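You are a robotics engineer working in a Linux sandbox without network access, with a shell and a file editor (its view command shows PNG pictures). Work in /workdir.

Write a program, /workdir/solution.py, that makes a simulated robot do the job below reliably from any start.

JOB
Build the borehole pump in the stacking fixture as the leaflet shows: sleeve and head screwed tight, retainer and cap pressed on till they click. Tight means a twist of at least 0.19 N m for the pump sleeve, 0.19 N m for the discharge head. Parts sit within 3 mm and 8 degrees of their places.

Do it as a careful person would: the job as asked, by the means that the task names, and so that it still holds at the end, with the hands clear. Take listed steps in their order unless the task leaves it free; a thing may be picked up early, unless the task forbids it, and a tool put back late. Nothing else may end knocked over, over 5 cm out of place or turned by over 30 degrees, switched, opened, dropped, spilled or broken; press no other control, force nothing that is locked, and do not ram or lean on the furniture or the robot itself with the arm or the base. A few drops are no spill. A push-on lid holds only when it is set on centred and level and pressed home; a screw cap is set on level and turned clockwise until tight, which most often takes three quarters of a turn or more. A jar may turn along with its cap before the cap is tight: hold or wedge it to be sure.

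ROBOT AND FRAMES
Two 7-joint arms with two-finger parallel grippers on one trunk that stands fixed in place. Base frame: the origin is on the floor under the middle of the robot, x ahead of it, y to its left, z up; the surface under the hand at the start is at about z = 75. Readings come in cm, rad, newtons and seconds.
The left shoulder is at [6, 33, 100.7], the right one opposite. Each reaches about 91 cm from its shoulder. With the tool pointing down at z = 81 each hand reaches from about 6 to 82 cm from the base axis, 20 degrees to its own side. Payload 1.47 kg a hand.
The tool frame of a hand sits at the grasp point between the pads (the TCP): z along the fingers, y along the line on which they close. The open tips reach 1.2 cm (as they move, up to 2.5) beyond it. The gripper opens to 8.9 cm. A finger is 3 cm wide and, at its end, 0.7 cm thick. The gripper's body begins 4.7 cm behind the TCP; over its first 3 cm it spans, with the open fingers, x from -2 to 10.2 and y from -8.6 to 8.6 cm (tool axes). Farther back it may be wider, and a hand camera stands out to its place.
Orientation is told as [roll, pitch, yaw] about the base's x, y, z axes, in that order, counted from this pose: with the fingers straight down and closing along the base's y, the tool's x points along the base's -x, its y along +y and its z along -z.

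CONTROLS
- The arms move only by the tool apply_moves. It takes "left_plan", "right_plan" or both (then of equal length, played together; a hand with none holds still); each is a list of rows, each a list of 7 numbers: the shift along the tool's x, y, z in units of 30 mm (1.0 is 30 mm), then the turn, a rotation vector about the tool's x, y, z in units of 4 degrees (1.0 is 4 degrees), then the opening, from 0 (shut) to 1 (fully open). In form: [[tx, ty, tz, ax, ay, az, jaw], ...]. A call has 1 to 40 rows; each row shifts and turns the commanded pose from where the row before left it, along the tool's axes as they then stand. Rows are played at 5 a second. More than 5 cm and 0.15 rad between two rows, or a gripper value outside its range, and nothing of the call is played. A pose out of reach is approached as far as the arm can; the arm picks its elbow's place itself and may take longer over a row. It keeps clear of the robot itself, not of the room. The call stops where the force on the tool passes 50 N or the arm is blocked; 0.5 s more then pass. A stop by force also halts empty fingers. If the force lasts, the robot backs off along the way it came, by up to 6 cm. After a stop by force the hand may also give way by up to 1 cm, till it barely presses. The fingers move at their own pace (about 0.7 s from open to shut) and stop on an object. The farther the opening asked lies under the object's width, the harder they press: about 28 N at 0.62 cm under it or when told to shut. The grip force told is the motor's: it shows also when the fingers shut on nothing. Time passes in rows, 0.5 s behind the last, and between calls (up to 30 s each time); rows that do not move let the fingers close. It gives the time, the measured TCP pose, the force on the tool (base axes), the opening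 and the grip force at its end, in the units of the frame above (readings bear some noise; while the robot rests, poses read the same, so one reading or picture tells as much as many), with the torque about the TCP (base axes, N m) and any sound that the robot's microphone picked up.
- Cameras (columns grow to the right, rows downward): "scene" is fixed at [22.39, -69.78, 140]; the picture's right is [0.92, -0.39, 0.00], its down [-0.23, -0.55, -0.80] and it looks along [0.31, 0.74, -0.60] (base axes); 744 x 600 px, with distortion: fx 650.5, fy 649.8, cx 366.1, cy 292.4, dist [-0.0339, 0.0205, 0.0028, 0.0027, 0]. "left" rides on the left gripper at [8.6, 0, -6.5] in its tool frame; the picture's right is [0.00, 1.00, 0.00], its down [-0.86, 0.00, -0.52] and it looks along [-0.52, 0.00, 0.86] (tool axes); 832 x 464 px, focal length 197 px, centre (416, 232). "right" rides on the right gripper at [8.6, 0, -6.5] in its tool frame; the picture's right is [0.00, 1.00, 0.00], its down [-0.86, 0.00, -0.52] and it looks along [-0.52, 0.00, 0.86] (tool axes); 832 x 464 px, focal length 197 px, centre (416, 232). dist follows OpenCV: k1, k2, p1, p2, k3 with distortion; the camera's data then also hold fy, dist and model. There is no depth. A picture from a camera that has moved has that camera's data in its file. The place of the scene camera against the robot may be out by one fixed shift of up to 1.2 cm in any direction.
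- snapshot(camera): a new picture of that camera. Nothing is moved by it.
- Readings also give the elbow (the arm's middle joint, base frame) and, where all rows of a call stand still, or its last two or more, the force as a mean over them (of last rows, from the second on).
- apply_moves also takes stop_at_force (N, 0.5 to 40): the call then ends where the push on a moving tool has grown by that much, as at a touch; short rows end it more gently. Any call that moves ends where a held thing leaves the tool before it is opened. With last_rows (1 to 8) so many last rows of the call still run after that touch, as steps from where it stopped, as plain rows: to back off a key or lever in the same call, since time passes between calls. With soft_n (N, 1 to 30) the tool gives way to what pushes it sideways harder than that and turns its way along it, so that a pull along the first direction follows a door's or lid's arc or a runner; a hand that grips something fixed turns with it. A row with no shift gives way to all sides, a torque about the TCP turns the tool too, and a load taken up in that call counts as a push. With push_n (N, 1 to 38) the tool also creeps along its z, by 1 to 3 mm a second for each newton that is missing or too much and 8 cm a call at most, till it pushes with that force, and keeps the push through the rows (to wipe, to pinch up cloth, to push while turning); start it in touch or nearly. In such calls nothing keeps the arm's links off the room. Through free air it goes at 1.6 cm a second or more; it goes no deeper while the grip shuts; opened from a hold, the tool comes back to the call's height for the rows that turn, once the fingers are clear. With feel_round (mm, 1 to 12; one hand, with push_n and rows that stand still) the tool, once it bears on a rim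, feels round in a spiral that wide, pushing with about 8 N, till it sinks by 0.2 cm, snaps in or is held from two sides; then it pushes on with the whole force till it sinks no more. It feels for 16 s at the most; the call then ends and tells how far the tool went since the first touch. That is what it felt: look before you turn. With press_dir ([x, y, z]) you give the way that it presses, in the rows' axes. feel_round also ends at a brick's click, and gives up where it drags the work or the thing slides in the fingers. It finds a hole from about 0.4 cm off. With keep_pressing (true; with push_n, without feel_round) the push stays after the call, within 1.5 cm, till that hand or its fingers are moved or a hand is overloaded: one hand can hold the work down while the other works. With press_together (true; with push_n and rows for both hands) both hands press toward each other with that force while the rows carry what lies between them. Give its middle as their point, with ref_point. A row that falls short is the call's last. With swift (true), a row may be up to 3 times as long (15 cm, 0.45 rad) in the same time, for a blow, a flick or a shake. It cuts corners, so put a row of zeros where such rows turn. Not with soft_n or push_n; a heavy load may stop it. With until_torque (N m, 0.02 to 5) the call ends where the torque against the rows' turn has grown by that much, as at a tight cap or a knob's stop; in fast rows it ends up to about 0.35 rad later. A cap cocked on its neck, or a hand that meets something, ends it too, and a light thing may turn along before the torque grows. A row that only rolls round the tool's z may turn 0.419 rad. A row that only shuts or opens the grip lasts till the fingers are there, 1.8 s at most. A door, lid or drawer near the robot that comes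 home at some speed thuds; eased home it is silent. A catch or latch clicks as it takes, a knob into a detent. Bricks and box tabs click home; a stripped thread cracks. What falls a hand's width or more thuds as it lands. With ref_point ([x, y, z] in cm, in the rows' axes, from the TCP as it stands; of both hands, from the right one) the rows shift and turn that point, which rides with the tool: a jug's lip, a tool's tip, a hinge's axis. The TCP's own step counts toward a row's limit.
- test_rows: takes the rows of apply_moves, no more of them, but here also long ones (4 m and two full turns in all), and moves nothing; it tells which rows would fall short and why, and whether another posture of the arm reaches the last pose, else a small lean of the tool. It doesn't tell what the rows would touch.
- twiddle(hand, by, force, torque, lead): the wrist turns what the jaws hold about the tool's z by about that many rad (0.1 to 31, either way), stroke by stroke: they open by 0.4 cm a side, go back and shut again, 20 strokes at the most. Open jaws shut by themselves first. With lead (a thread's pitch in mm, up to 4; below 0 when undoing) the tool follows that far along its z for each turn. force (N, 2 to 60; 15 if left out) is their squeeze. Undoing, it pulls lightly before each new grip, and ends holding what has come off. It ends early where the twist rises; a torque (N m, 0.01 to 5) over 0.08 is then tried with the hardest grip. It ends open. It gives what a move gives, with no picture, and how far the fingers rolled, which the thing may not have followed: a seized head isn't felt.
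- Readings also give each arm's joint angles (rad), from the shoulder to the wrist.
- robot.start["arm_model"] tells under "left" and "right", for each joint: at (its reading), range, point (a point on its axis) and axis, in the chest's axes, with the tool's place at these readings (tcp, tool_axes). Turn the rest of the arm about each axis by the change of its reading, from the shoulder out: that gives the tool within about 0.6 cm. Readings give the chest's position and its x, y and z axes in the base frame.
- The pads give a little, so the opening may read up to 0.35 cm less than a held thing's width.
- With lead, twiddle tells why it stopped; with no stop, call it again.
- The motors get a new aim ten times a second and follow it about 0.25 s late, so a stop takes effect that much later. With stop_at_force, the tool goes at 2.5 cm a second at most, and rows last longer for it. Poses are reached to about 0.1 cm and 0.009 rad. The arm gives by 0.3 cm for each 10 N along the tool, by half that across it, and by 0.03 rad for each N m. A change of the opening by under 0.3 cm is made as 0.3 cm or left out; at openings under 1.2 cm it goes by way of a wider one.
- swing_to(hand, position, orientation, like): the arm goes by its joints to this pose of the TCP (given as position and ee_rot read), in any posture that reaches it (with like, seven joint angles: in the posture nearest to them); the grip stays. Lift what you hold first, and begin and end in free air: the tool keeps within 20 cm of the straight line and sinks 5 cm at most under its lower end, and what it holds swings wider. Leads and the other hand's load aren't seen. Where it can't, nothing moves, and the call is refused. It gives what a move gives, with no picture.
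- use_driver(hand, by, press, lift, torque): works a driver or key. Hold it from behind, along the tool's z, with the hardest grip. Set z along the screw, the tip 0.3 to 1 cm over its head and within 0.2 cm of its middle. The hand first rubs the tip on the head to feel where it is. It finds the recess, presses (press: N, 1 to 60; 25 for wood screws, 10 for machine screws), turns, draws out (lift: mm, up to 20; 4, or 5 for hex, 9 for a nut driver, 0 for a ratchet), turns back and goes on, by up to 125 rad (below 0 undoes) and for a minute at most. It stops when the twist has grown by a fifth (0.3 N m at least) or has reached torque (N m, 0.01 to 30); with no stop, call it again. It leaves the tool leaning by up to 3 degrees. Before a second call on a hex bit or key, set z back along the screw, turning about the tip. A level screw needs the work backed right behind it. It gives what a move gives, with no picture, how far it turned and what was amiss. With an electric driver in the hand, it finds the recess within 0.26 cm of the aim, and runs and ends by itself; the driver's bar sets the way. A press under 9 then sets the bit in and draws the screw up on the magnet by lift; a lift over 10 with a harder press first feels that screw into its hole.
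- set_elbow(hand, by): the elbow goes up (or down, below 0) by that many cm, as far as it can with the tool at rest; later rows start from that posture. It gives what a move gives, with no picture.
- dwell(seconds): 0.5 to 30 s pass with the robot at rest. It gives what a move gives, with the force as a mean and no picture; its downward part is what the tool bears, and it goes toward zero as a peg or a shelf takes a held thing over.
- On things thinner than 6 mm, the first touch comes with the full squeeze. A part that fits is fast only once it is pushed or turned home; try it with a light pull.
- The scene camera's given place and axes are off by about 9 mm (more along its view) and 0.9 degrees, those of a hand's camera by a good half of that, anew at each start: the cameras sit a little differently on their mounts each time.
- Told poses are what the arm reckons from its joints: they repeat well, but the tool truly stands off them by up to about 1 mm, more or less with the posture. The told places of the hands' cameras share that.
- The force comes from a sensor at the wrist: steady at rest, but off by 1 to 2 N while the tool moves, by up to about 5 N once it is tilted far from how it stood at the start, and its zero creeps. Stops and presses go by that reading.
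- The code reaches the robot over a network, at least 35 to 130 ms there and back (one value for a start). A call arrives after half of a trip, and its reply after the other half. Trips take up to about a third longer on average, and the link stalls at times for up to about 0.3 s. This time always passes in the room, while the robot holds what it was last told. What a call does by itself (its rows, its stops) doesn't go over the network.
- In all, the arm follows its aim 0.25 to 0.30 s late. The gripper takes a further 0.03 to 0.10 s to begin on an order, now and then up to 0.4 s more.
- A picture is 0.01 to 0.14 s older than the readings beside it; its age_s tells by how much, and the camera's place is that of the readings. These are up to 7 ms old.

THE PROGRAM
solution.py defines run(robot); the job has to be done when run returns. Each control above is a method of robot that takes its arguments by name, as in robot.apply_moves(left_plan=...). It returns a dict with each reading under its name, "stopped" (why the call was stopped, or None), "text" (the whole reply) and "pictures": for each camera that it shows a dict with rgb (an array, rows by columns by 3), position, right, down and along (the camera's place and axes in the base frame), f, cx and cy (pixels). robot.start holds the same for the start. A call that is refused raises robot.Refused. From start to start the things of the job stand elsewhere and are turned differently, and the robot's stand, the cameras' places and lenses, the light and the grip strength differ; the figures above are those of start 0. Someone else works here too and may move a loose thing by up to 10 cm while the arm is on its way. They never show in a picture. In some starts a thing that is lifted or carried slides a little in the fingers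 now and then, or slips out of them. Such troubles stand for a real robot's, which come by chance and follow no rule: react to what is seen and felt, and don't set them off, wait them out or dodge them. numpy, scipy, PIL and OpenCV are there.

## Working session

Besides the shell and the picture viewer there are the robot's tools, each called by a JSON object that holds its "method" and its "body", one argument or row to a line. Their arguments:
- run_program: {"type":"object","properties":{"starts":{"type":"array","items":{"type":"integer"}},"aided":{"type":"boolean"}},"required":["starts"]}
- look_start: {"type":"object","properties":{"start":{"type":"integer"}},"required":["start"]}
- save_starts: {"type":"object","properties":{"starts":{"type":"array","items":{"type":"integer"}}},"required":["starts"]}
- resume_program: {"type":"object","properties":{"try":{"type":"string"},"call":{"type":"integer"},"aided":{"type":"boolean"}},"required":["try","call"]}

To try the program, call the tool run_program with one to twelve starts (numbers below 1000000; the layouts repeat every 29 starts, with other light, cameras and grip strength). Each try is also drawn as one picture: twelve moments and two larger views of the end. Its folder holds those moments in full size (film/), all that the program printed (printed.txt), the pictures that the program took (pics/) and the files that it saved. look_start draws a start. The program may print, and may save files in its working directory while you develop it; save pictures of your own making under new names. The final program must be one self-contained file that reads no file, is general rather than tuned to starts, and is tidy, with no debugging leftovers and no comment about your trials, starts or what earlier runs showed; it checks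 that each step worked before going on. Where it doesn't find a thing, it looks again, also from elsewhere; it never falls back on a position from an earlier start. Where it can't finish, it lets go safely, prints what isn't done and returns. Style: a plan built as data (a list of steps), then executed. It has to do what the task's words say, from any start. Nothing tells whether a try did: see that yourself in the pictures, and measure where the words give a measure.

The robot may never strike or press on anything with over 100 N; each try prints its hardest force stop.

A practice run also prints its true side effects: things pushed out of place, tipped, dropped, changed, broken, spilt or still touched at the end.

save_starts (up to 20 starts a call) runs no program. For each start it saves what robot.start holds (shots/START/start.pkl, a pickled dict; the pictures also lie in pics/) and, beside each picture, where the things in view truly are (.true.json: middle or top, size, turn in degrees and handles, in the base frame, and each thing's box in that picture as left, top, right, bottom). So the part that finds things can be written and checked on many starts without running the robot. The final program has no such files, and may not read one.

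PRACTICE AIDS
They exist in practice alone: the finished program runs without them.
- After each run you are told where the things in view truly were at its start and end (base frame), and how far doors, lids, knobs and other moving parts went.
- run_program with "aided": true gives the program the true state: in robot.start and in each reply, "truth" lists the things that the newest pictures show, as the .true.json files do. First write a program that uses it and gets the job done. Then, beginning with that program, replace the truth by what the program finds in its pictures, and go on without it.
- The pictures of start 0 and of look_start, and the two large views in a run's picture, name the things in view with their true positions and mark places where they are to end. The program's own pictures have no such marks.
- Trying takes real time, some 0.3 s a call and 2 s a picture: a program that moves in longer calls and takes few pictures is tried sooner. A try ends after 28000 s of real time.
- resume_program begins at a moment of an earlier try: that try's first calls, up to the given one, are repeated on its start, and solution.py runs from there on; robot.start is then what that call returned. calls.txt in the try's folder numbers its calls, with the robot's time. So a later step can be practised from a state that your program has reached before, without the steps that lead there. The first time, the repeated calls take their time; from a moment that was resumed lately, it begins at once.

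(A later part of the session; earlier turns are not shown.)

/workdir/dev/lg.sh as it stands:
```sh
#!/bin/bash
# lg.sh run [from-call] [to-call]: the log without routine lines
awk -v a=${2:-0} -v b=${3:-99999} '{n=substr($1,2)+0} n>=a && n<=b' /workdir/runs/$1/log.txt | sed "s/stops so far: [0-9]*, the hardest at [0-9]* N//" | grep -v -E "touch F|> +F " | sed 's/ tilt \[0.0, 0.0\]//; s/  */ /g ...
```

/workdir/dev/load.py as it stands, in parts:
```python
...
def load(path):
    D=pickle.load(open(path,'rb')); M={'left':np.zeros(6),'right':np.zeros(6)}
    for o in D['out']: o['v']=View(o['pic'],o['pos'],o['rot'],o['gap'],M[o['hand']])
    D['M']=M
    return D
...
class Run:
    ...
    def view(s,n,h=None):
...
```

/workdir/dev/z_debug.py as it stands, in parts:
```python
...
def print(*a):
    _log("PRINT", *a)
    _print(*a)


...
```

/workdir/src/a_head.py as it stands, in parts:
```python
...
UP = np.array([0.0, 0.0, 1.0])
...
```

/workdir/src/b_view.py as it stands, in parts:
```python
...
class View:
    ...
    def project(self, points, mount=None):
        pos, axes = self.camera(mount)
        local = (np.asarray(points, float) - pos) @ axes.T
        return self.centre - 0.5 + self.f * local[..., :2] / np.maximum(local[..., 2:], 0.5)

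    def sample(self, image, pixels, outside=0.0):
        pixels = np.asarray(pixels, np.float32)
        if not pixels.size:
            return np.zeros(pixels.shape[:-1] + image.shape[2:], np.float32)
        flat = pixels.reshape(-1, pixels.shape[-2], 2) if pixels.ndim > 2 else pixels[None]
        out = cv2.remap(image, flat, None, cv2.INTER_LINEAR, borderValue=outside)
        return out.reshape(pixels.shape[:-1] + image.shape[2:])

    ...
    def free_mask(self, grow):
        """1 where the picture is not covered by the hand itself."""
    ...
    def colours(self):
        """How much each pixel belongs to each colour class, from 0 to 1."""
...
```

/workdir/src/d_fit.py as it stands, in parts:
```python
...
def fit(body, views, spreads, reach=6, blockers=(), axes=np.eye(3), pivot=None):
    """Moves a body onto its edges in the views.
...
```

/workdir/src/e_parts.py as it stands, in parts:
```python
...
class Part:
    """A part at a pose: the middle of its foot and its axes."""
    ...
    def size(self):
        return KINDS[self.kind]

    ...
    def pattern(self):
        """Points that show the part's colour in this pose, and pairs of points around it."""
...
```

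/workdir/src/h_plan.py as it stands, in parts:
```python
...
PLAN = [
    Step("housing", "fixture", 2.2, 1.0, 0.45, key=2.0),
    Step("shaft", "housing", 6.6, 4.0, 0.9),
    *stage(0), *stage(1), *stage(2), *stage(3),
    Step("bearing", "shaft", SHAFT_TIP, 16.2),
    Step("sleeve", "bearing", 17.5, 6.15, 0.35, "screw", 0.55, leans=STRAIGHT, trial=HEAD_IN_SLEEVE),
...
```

```bash
cd /workdir; n=$(grep -n "BUILT bearing" runs/018_start4/log.txt | head -1 | sed 's/.*\[\([0-9]*\) .*/\1/'); W=180 dev/lg.sh 018_start4 $n | grep -v "r14" | head -90
```

```text
[290 605s] fit bearing r5 sup 0.91 at [62.99, 9.9, 91.26] d [0.0, -0.03, 0.06] tilt [-0.2, 0.2]
[290 605s] BUILT bearing
[290 605s] choose right head [49.1, -9.4, 75.0] tilt 0 yaw 0 spin 195 lean 0.00
[293 613s] fit head r7 sup 0.84 at [49.11, -9.38, 75.0] d [0.01, 0.04, 0.0]
[296 616s] fit head r4 sup 0.77 at [49.04, -9.39, 75.0] d [-0.08, -0.01, 0.0]
[297 618s] closed gap 3.96 joints [0.3, 0.3, 0.2, 2.2, -0.1, 0.7, 0.3]
[300 622s] fit head r3 sup 0.84 at [51.03, -3.69, 90.15] d [0.08, 0.03, 0.05] tilt [0.2, 0.2]
[300 622s] fit sleeve r7 sup 0.23 at [54.68, -1.74, 75.0] d [0.63, 0.23, 0.0]
[300 622s] forget sleeve [54.1, -2.0, 75.0] tilt 0 yaw 0 dropped False
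[300 622s] search ['sleeve'] -> [('sleeve', [56.3, -1.8])]
[300 622s] PRINT Trying again: the sleeve is not where it was seen
[302 626s] fit head r3 sup 0.83 at [66.08, -10.06, 79.16] d [-0.0, -0.04, 0.05] tilt [-0.3, 0.0]
[304 631s] bench touch at 0.11 True
[306 634s] SET DOWN head [66.1, -10.1, 75.0] tilt 0 yaw 0
[306 634s] choose right head [66.1, -10.1, 75.0] tilt 0 yaw 0 spin 45 lean 0.00
[308 636s] fit head r7 sup 0.84 at [66.11, -10.09, 75.0] d [-0.03, -0.02, 0.0]
[311 639s] fit head r4 sup 0.80 at [66.06, -10.1, 75.0] d [-0.04, -0.01, 0.0]
[312 640s] closed gap 4.00 joints [0.2, 0.8, 0.2, 1.4, -0.1, 1.0, -0.0]
[315 645s] fit head r3 sup 0.85 at [53.2, -3.43, 90.03] d [0.07, 0.02, -0.01] tilt [0.2, 0.4]
[315 645s] fit sleeve r7 sup 0.92 at [56.23, -1.79, 75.0] d [-0.02, 0.0, 0.0]
[315 645s] mouth-axis [0.0, 0.0, 13.4] joints [0.3, 0.3, 0.3, 1.7, -0.1, 1.1, 0.1]
[320 654s] lowered to 11.92 off axis [0.04, -0.01] F [0.4, 0.0, -1.8] gap 3.96
[321 654s] fit head r3 sup 0.81 at [56.25, -1.84, 86.94] d [-0.02, -0.04, 0.02] tilt [0.1, 0.5]
[321 654s] height 11.94
[324 660s] fit head r3 sup 0.77 at [66.02, -10.07, 78.96] d [0.02, -0.03, 0.01] tilt [0.3, 0.2]
[326 665s] bench touch at 0.21 True
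[328 668s] SET DOWN head [66.1, -10.0, 75.0] tilt 0 yaw 0
[328 668s] TRIAL proved True tilt [3.1]
[328 668s] choose right sleeve [56.2, -1.8, 75.0] tilt 180 yaw 0 spin 120 lean 2.15
[330 672s] fit sleeve r7 sup 0.96 at [56.08, -1.96, 88.4] d [-0.15, -0.16, 0.0]
[333 677s] fit sleeve r4 sup 0.71 at [56.1, -1.96, 88.4] d [0.02, -0.01, 0.0]
[334 679s] closed gap 5.40 joints [-0.7, 1.2, 1.4, 2.3, 0.8, -0.4, -1.9]
[337 685s] fit sleeve r3 sup 0.72 at [57.98, -2.68, 81.61] d [0.09, 0.01, -0.09] tilt [-49.4, -29.0]
[339 690s] bench touch at 0.06 True
[341 693s] SET DOWN sleeve [52.1, -6.1, 75.0] tilt 90 yaw -150
[341 693s] choose left sleeve [52.1, -6.1, 75.0] tilt 90 yaw -150 spin 0 lean 0.79
[344 702s] fit sleeve r7 sup 0.67 at [57.62, -2.8, 77.7] d [-0.25, -0.09, 0.0] tilt [-49.4, -29.0]
[347 706s] fit sleeve r4 sup 0.65 at [57.78, -2.73, 77.7] d [0.15, 0.07, 0.0] tilt [-49.5, -28.9]
[348 708s] closed gap 5.40 joints [0.5, 0.8, 0.6, 1.7, -1.3, 1.3, 2.3]
[351 715s] fit sleeve r3 sup 0.79 at [49.99, 23.74, 79.12] d [0.14, -0.1, 0.07] tilt [0.0, -0.4]
[353 720s] bench touch at 0.07 True
[355 723s] SET DOWN sleeve [49.9, 23.8, 75.0] tilt 0 yaw 0
[355 723s] choose left sleeve [49.9, 23.8, 75.0] tilt 0 yaw 0 spin 180 lean 0.00
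[357 726s] fit sleeve r7 sup 0.81 at [49.73, 23.82, 75.0] d [-0.2, 0.02, 0.0]
[360 730s] fit sleeve r4 sup 0.81 at [49.68, 23.83, 75.0] d [-0.05, 0.01, 0.0]
[361 732s] closed gap 5.40 joints [-0.6, 0.1, 0.8, 2.3, -0.1, 0.8, 0.1]
[363 735s] <apply_moves> stopped in row 4 (left hand): the held thing left the tool F [-0.3, 0.1, -0.7] T [0.04, -0.03, 0.02]
[363 735s] PRINT Trying again: the sleeve slipped out of the fingers
[365 738s] forget sleeve [49.8, 23.7, 91.3] tilt 0 yaw 141 dropped True
[365 738s] recover -> False
[367 740s] suspects ['sleeve [49.7, 22.7, 75.0] tilt 0 yaw 0', 'sleeve [59.5, 10.8, 76.0] tilt 90 yaw -91', 'sleeve [59.5, 10.8, 76.0] tilt 90 yaw 89', 'sleeve [63.9, 14.2, 76.0] t
[373 758s] examine n2 sleeve [60.4, 9.8, 76.0] tilt 90 yaw -90 sup 0.42
[375 766s] suspects ['sleeve [49.7, 22.7, 75.0] tilt 0 yaw 0', 'sleeve [59.5, 9.9, 76.0] tilt 90 yaw -91', 'sleeve [59.5, 9.9, 76.0] tilt 90 yaw 90', 'sleeve [60.1, 14.3, 76.0] til
[379 780s] suspects ['sleeve [49.7, 22.7, 75.0] tilt 0 yaw 0', 'sleeve [60.4, 9.9, 76.0] tilt 90 yaw 90', 'sleeve [60.4, 9.9, 76.0] tilt 90 yaw -90', 'sleeve [38.6, 38.6, 75.0] til
[384 796s] suspects ['sleeve [49.8, 22.6, 75.0] tilt 0 yaw 0', 'sleeve [38.9, 9.1, 75.0] tilt 0 yaw 0', 'sleeve [38.3, 17.1, 75.0] tilt 90 yaw -150', 'sleeve [38.0, -19.6, 75.0] ti
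[389 813s] examine n2 sleeve [38.2, 21.6, 74.9] tilt 2 yaw -8 sup 0.43
[391 820s] suspects ['sleeve [49.8, 22.6, 75.0] tilt 0 yaw 0', 'sleeve [38.7, 9.1, 75.0] tilt 0 yaw 0', 'sleeve [61.9, 5.9, 76.0] tilt 90 yaw -0', 'sleeve [38.0, -19.6, 75.0] tilt 
[394 834s] examine n1 sleeve [66.3, 9.1, 75.6] tilt 87 yaw 90 sup 0.53
[397 847s] suspects ['sleeve [49.3, 19.9, 75.0] tilt 0 yaw 0', 'sleeve [37.9, 31.8, 75.0] tilt 90 yaw -79', 'sleeve [37.9, 31.9, 75.0] tilt 90 yaw 101', 'sleeve [38.0, 35.1, 75.0] 
[401 859s] examine n2 sleeve [39.0, 28.8, 75.3] tilt 1 yaw 29 sup 0.30
[405 871s] examine n2 sleeve [39.0, 28.8, 75.2] tilt 1 yaw 38 sup 0.29
[408 881s] suspects ['sleeve [38.8, 31.9, 75.0] tilt 90 yaw 105', 'sleeve [38.8, 31.9, 75.0] tilt 90 yaw -75', 'sleeve [38.7, -25.3, 75.0] tilt 0 yaw 0', 'sleeve [38.6, 31.9, 75.0]
[413 897s] examine n2 sleeve [38.7, 27.0, 75.9] tilt 90 yaw 123 sup 0.40
[417 909s] examine n2 sleeve [38.6, 27.5, 75.0] tilt 1 yaw 46 sup 0.37
[420 918s] suspects ['sleeve [50.0, 22.4, 75.0] tilt 0 yaw 0', 'sleeve [38.0, -19.7, 75.0] tilt 0 yaw 0', 'sleeve [37.6, 25.6, 75.0] tilt 90 yaw 90', 'sleeve [46.3, 30.2, 75.0] til
[425 935s] examine n2 sleeve [42.1, 34.6, 75.0] tilt 0 yaw 0 sup 0.20
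[430 947s] suspects ['sleeve [50.0, 22.4, 75.0] tilt 0 yaw 0', 'sleeve [38.2, -19.5, 75.0] tilt 0 yaw 0', 'sleeve [37.6, 25.6, 75.0] tilt 90 yaw 90', 'sleeve [46.3, 30.2, 75.0] til
[435 964s] examine n2 sleeve [42.1, 34.6, 75.0] tilt 0 yaw 0 sup 0.19
[439 975s] examine n2 sleeve [42.0, 34.6, 75.0] tilt 0 yaw 0 sup 0.20
[439 975s] suspects ['sleeve [49.7, 22.7, 75.0] tilt 0 yaw 0', 'sleeve [60.4, 9.9, 76.0] tilt 90 yaw -90', 'sleeve [60.4, 9.9, 76.0] tilt 90 yaw 90', 'sleeve [60.4, 9.9, 76.0] tilt
[439 975s] choose None
[439 975s] choose None
[439 975s] PRINT Stopped: the sleeve cannot be taken hold of. Not fitted: sleeve, head, poppet, retainer, cap.
[440 1001s] cpu 201 s
```

View /workdir/runs/018_start4/film.png

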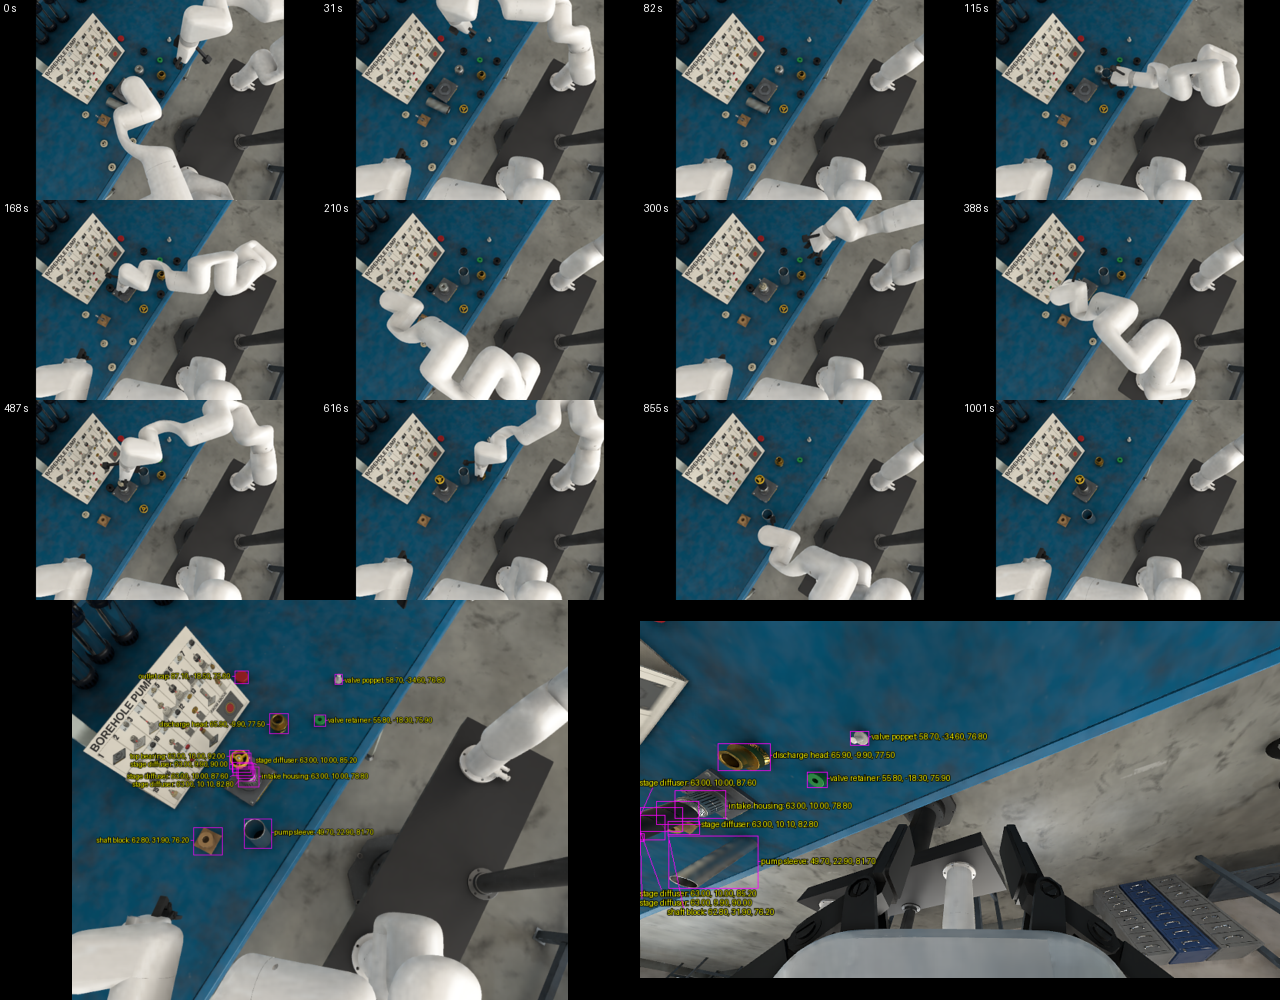

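```bash
cd /workdir && W=170 dev/lg.sh 018_start4 0 75 | grep -v r14 | head -50; python3 - <<'E'
exec(open('/workdir/dev/load.py').read())
r=Run('018_start4'); last=None
for i,(n,kw,rep) in enumerate(r.R):
    if isinstance(rep,str): continue
    for t in rep.get('truth') or []:
        if 'sleeve' in t['name'] and (last is None or np.linalg.norm(np.array(t['centre'])-last)>0.3):
            last=np.array(t['centre']); print(i,n,rep['time_s'],last)
E
```

```text
[7 21s] calib n3 [-0.589, 0.44, 0.029, -0.011, -0.004, 0.003] fixture [63.05, 9.93, 75.0] yaw 0.007 sup 0.83
[13 34s] calib n3 [0.327, -0.071, -0.41, 0.001, 0.006, -0.003] fixture [63.22, 9.84, 75.0] yaw -0.009 sup 0.88
[13 34s] search 16 -> [('diffuser', [68.1, -18.3]), ('retainer', [55.8, -18.5]), ('poppet', [58.6, -34.9]), ('shaft', [62.7, 31.9]), ('head', [49.1, -9.4]), ('impeller', 
[19 56s] calib n5 [0.271, 0.068, -0.488, -0.001, 0.003, 0.002] fixture [63.08, 9.89, 75.0] yaw -0.002 sup 0.89
[26 76s] calib n5 [-0.455, 0.439, 0.029, -0.01, 0.0, 0.001] fixture [62.99, 9.93, 75.0] yaw 0.003 sup 0.87
[26 76s] choose right sleeve [60.1, 20.5, 75.0] tilt 90 yaw -173 spin 0 lean -1.05
[29 89s] fit sleeve r7 sup 0.65 at [66.71, 21.36, 77.7] d [-0.05, 0.07, 0.0] tilt [-56.8, -7.3]
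[32 94s] fit sleeve r4 sup 0.52 at [66.81, 20.75, 77.7] d [0.1, -0.6, 0.0] tilt [-57.1, -4.2]
[33 95s] closed gap 5.40 joints [0.6, 1.0, 0.5, 1.3, -1.1, 0.8, -1.7]
[37 110s] fit sleeve r3 sup 0.35 at [54.03, -1.94, 78.99] d [-0.15, 0.08, -0.14] tilt [-0.2, -0.0]
[39 115s] bench touch at 0.48 True
[41 118s] SET DOWN sleeve [54.1, -2.0, 75.0] tilt 0 yaw 0
[41 118s] choose right housing [62.3, -4.9, 75.0] tilt 0 yaw 0 spin 285 lean -0.26
[43 139s] fit housing r7 sup 0.89 at [62.24, -4.89, 75.0] d [-0.09, 0.02, 0.0]
[43 139s] foot_angle 34.5 n1
[45 145s] fit housing r7 sup 0.92 at [62.22, -4.85, 75.0] d [-0.01, 0.04, 0.0]
[48 149s] fit housing r4 sup 0.91 at [62.22, -4.89, 75.0] d [-0.01, -0.03, 0.0]
[49 151s] closed gap 5.53 joints [-2.4, -0.8, 2.6, 1.5, 0.8, 1.0, -1.9]
[52 157s] fit housing r3 sup 0.85 at [63.08, 10.0, 78.85] d [0.09, -0.07, 0.08] tilt [-0.0, -0.0]
[52 157s] fit fixture r4 sup 0.83 at [63.03, 9.87, 74.93] d [-0.05, -0.03, -0.07]
[52 157s] mouth-axis [-0.05, -0.03, 2.2] joints [-1.9, -1.0, 2.2, 1.3, 0.8, 0.9, 0.1]
[56 163s] lowered to 2.03 off axis [-0.04, -0.01] F [1.2, 0.3, -1.5] gap 5.53
[57 163s] fit housing r3 sup 0.88 at [63.09, 9.89, 77.01] d [0.06, 0.0, -0.02] tilt [-0.0, 0.0]
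[57 163s] height 2.01
[61 168s] lowered to 2.00 off axis [0.05, 0.02] F [3.9, 1.3, -2.3] gap 5.53
[65 175s] lowered to 1.99 off axis [0.04, 0.02] F [0.6, 1.3, -1.9] gap 5.53
[69 180s] lowered to 1.98 off axis [0.04, 0.01] F [1.8, -1.5, -2.1] gap 5.53
[73 186s] lowered to 1.07 off axis [-0.01, -0.03] F [1.7, 1.4, -1.5] gap 5.53
0 start 0.0 [60.  20.6 77.7]
34 apply_moves 96.6 [60.  20.6 80.8]
35 apply_moves 108.4 [53.9 -1.7 92.9]
36 apply_moves 109.7 [53.9 -1.7 85.6]
38 apply_moves 112.5 [55.1 -1.9 82.7]
39 apply_moves 114.9 [55.1 -1.8 82. ]
40 apply_moves 116.1 [56.1 -1.8 81.7]
335 apply_moves 680.1 [56.1 -1.7 84.6]
336 apply_moves 684.8 [52.1 -6.  81.5]
338 apply_moves 686.6 [52.  -6.1 78.6]
339 apply_moves 689.6 [52.  -6.  77.7]
349 apply_moves 709.4 [52.1 -6.1 80.6]
350 apply_moves 715.1 [49.9 23.8 85.7]
352 apply_moves 717.1 [49.8 23.9 82.7]
353 apply_moves 720.0 [49.8 23.9 81.7]
362 apply_moves 733.3 [49.6 23.7 84.7]
363 apply_moves 734.9 [49.7 22.7 81.7]
```

```bash
cd /workdir && for s in 2 11 1 3 5 8; do grep -B2 -A2 "second look" runs/018_start$s/log.txt | grep -E "fit diff|lowered|on seat" | cut -c1-150; done; echo; for s in 2 11 12 1 4 3 5 8; do grep -E "fit shaft r4" runs/018_start$s/log.txt | sed 's/.*sup \([0-9.]*\).*/\1/' | tr '\n' ' '; echo; done; for s in 2 11 12 1 4 3 5 8; do grep -E "calib" runs/018_start$s/log.txt | tail -2 | cut -c1-140; done
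```

```text
[215 430s]   lowered to 13.71 off axis [0.01, -0.0] F [-0.1, 0.0, 0.9] gap 4.76
[218 433s]     fit diffuser r5 sup 0.59 at [43.04, 5.21, 88.72] d [0.1, 0.18, -0.08] tilt [-0.5, -0.5]
[221 435s] on seat: diffuser [43.0, 5.2, 88.9] tilt 2 yaw -137
[232 463s]   lowered to 13.71 off axis [0.04, -0.03] F [0.0, -0.2, 0.8] gap 4.76
[235 466s]     fit diffuser r5 sup 0.57 at [48.01, 0.07, 88.63] d [0.07, 0.05, -0.17] tilt [-0.4, -0.2]
[238 469s] on seat: diffuser [48.0, 0.0, 88.5] tilt 3 yaw -121
[206 386s]   lowered to 11.47 off axis [0.07, 0.02] F [0.2, 0.6, 0.4] gap 4.76
[209 389s]     fit diffuser r5 sup 0.52 at [53.04, 15.0, 86.44] d [0.04, -0.02, 0.04] tilt [-0.7, -0.3]
[216 405s] on seat: diffuser [53.0, 15.0, 86.3] tilt 2 yaw -157
[181 360s]   lowered to 11.27 off axis [0.12, -0.06] F [-0.7, -0.4, 0.6] gap 4.76
[184 363s]     fit diffuser r5 sup 0.52 at [43.18, -0.06, 86.32] d [0.07, -0.02, -0.08] tilt [-0.1, -0.2]
[191 373s] on seat: diffuser [43.2, -0.1, 86.3] tilt 2 yaw -164
[221 433s]   lowered to 13.69 off axis [-0.02, 0.07] F [-0.6, -0.1, 0.7] gap 4.80
[224 436s]     fit diffuser r5 sup 0.58 at [43.21, 0.03, 88.66] d [0.1, 0.07, -0.14] tilt [-1.0, -0.6]
[227 438s] on seat: diffuser [43.2, -0.0, 88.5] tilt 4 yaw -133
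[256 487s]   lowered to 13.85 off axis [0.05, -0.11] F [0.2, 0.1, 1.3] gap 4.81
[259 490s]     fit diffuser r5 sup 0.55 at [63.0, 5.05, 88.74] d [-0.01, -0.06, -0.06] tilt [-0.4, -0.4]
[262 493s] on seat: diffuser [63.0, 5.1, 88.6] tilt 5 yaw -128
[130 263s]   lowered to 8.85 off axis [0.08, -0.01] F [-0.7, 0.1, 0.8] gap 4.80
[133 266s]     fit diffuser r5 sup 0.99 at [52.96, 9.88, 83.69] d [0.05, -0.09, -0.31] tilt [0.3, 0.1]
[140 276s] on seat: diffuser [53.0, 9.9, 84.0] tilt 2 yaw 136
[172 352s]   lowered to 11.38 off axis [0.05, 0.06] F [0.1, 0.1, 0.6] gap 4.80
[175 355s]     fit diffuser r5 sup 0.50 at [53.01, 10.07, 86.3] d [0.09, 0.1, -0.1] tilt [-0.9, 0.2]
[182 365s] on seat: diffuser [53.0, 10.1, 86.2] tilt 3 yaw -173
[212 425s]   lowered to 13.76 off axis [0.08, 0.1] F [0.1, -0.4, 0.3] gap 4.80
[215 428s]     fit diffuser r5 sup 0.59 at [53.01, 10.05, 88.58] d [0.09, 0.08, -0.22] tilt [-0.5, -0.6]
[218 430s] on seat: diffuser [53.0, 10.0, 88.4] tilt 3 yaw -139

0.76 0.80 0.67 0.85 0.72 0.76 0.90 0.86 0.79 0.68 
0.85 0.79 0.57 0.82 0.81 0.78 0.90 0.76 0.69 0.70 
0.71 0.61 0.64 0.77 0.75 0.70 0.74 0.74 0.69 0.59 
0.82 0.51 0.74 0.70 0.72 0.73 0.72 0.76 0.66 0.70 
0.86 0.69 0.73 0.84 0.87 0.68 0.80 0.76 0.54 0.66 
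0.74 0.93 0.55 0.82 0.91 0.66 0.85 0.71 0.67 0.52 
0.78 0.66 0.85 0.78 0.89 0.62 0.83 0.82 0.57 0.56 
0.63 0.73 0.82 0.70 0.81 0.69 0.78 0.68 0.75 0.69 
[19 54s] calib n5 [0.27, 0.115, -0.412, 0.005, -0.003, 0.003] fixture [42.95, 5.04, 75.0] yaw 0.002 sup 0.79
[26 74s] calib n5 [0.307, 0.439, -0.824, -0.013, -0.0, -0.003] fixture [42.98, 5.07, 75.0] yaw 0.000 sup 0.80
[18 52s] calib n5 [0.107, -0.409, -1.122, 0.001, 0.005, 0.003] fixture [47.94, 0.02, 75.0] yaw 0.003 sup 0.82
[26 76s] calib n5 [0.064, 0.433, 0.47, -0.006, -0.003, 0.012] fixture [47.99, -0.05, 75.0] yaw 0.001 sup 0.85
[19 55s] calib n5 [0.616, -0.404, -0.387, 0.002, -0.012, -0.001] fixture [57.76, -0.08, 75.0] yaw -0.002 sup 0.82
[26 75s] calib n5 [0.145, -0.017, -0.439, 0.007, 0.009, 0.002] fixture [57.99, -0.06, 75.0] yaw -0.000 sup 0.78
[19 54s] calib n5 [0.072, 0.517, 0.546, -0.008, -0.007, -0.003] fixture [53.0, 15.02, 75.0] yaw 0.001 sup 0.83
[26 74s] calib n5 [-0.176, 0.341, -0.427, 0.003, -0.008, -0.012] fixture [53.01, 15.03, 75.0] yaw 0.000 sup 0.76
[19 56s] calib n5 [0.271, 0.068, -0.488, -0.001, 0.003, 0.002] fixture [63.08, 9.89, 75.0] yaw -0.002 sup 0.89
[26 76s] calib n5 [-0.455, 0.439, 0.029, -0.01, 0.0, 0.001] fixture [62.99, 9.93, 75.0] yaw 0.003 sup 0.87
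[18 50s] calib n5 [0.104, 0.269, -0.596, 0.005, -0.008, 0.015] fixture [43.1, -0.04, 75.0] yaw 0.002 sup 0.82
[26 75s] calib n5 [-0.122, 0.036, 0.116, -0.005, 0.002, -0.008] fixture [43.09, 0.03, 75.0] yaw 0.001 sup 0.91
[19 55s] calib n5 [0.237, -0.074, 0.213, 0.003, -0.013, -0.011] fixture [63.0, 5.11, 75.0] yaw 0.001 sup 0.86
[26 75s] calib n5 [0.085, 0.136, 0.347, -0.005, 0.004, 0.01] fixture [63.01, 5.08, 75.0] yaw -0.001 sup 0.85
[18 46s] calib n5 [-0.785, -0.089, -0.215, -0.004, -0.009, 0.0] fixture [52.92, 9.97, 75.0] yaw 0.004 sup 0.78
[25 66s] calib n5 [-0.469, -0.25, 0.947, -0.005, -0.006, 0.005] fixture [52.87, 9.99, 75.0] yaw 0.001 sup 0.88
```

```bash
cd /workdir && cat > dev/t_seat.py <<'E'
exec(open('/workdir/dev/load.py').read())
from collections import defaultdict
res=defaultdict(list)
for d in sorted(glob.glob('runs/%s_start*'%sys.argv[1])):
    r=Run(d.split('/')[-1]); k=-1; rel={}
    for l in r.log:
        m=re.match(r'\[(\d+) .*fit (\w+) r5 ',l)
        if m: last=int(m[1])
        m=re.match(r'\[(\d+) .*BUILT (\w+)',l)
        if m:
            k+=1
            if PLAN[k].finish=='release': rel[k]=last
    for k,n in rel.items():
        v=r.view(n); ax=r.axis[v.hand]
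        built=[Part(s.kind,ax+(s.seat-s.sinks)*UP) for s in PLAN]
        for tag,j in (('present',k),('absent',k+1)):
            if j>=len(PLAN): continue
            f,s=fit(built[j],[v],(0.15,0.15,0.1,0.01,0.01,0),5,built[:j])
            res[PLAN[j].kind,tag].append(s)
            if tag=='present': res[PLAN[j].kind,'dz'].append(f.pos[2]-built[j].pos[2])
for k in sorted(res): a=np.sort(res[k]); print(k,len(a),a[:4].round(2),a[-4:].round(2))
E
python3 dev/t_seat.py 018; for k in fixture housing bearing sleeve head retainer; do echo -n "$k: "; grep -h -B1 "mouth-axis" runs/018_start*/log.txt | grep "fit $k r4" | sed 's/.*sup \([0-9.]*\).*/\1/' | sort | tr '\n' ' '; echo; done
```

```text
('bearing', 'absent') 8 [0.34 0.34 0.35 0.36] [0.38 0.39 0.4  0.46]
('bearing', 'dz') 8 [0.01 0.03 0.03 0.03] [0.03 0.04 0.04 0.06]
('bearing', 'present') 8 [0.88 0.89 0.9  0.91] [0.93 0.95 0.95 0.96]
('diffuser', 'absent') 32 [0.34 0.36 0.38 0.39] [0.74 0.75 0.77 0.78]
('diffuser', 'dz') 32 [-0.32 -0.25 -0.23 -0.22] [0.   0.03 0.06 0.07]
('diffuser', 'present') 32 [0.51 0.53 0.56 0.58] [0.99 0.99 0.99 1.  ]
('housing', 'dz') 8 [0.01 0.03 0.04 0.04] [0.06 0.09 0.09 0.1 ]
('housing', 'present') 8 [0.79 0.83 0.83 0.84] [0.85 0.86 0.87 0.87]
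('impeller', 'absent') 32 [0.36 0.39 0.41 0.42] [0.55 0.55 0.56 0.57]
('impeller', 'dz') 32 [-0.08 -0.05 -0.04 -0.04] [0.09 0.1  0.11 0.13]
('impeller', 'present') 32 [0.75 0.79 0.81 0.82] [0.98 0.98 0.98 0.99]
('poppet', 'dz') 7 [0.01 0.03 0.04 0.04] [0.04 0.05 0.05 0.06]
('poppet', 'present') 7 [0.63 0.67 0.7  0.72] [0.72 0.73 0.77 0.77]
('retainer', 'absent') 7 [0.49 0.53 0.54 0.63] [0.63 0.7  0.71 0.74]
('shaft', 'absent') 8 [0.32 0.39 0.42 0.42] [0.42 0.42 0.44 0.44]
('shaft', 'dz') 8 [-0.08 -0.06 -0.05 -0.05] [-0.03 -0.02 -0.01  0.02]
('shaft', 'present') 8 [0.66 0.71 0.73 0.75] [0.77 0.77 0.8  0.88]
('sleeve', 'absent') 8 [0.34 0.35 0.37 0.38] [0.39 0.39 0.41 0.41]
fixture: 0.75 0.78 0.78 0.79 0.83 0.83 0.84 0.86 
housing: 0.60 0.73 0.73 0.74 0.74 0.75 0.82 0.86 
bearing: 0.83 0.83 0.84 0.86 0.86 0.88 0.88 
sleeve: 0.81 0.82 0.82 0.84 0.85 0.86 0.89 
head: 0.73 0.74 0.77 0.78 0.79 0.82 0.83 0.83 0.84 0.84 0.85 0.87 0.89 0.90 
retainer: 0.82 0.85 0.86 0.87 0.87 0.88 0.88 0.89 
```

```bash
cd /workdir && python3 - <<'E'
s=open('dev/t_seat.py').read()
s=s.replace("            if tag=='present'","            px=v.project(built[j].pattern()[0][0][1]); free=v.sample(v.free_mask(2),px)>0.99\n            res[PLAN[j].kind,tag+' colour'].append(v.sample(v.colours[built[j].size.colour],px)[free].mean())\n            if tag=='present'")
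open('dev/t_seat.py','w').write(s)
E
python3 dev/t_seat.py 018 | grep colour
```

```text
('bearing', 'absent colour') 8 [0. 0. 0. 0.] [0.   0.   0.   0.06]
('bearing', 'present colour') 8 [0.75 0.8  0.81 0.83] [0.84 0.89 0.94 0.94]
('diffuser', 'absent colour') 32 [0. 0. 0. 0.] [0.   0.   0.   0.01]
('diffuser', 'present colour') 32 [0.68 0.79 0.8  0.81] [0.94 0.94 1.   1.  ]
('housing', 'present colour') 8 [0.77 0.83 0.87 0.88] [0.9  0.91 0.92 0.94]
('impeller', 'absent colour') 32 [0.04 0.04 0.06 0.06] [0.68 0.71 0.73 0.77]
('impeller', 'present colour') 32 [0.72 0.75 0.75 0.81] [0.95 0.96 0.97 0.98]
('poppet', 'present colour') 7 [0.37 0.39 0.39 0.58] [0.58 0.6  0.6  0.61]
('retainer', 'absent colour') 7 [0. 0. 0. 0.] [0. 0. 0. 0.]
('shaft', 'absent colour') 8 [0.43 0.44 0.46 0.47] [0.52 0.54 0.57 0.57]
('shaft', 'present colour') 8 [0.9  0.96 0.97 0.97] [0.98 0.98 0.98 0.98]
('sleeve', 'absent colour') 8 [0.06 0.06 0.08 0.09] [0.09 0.1  0.12 0.14]
```

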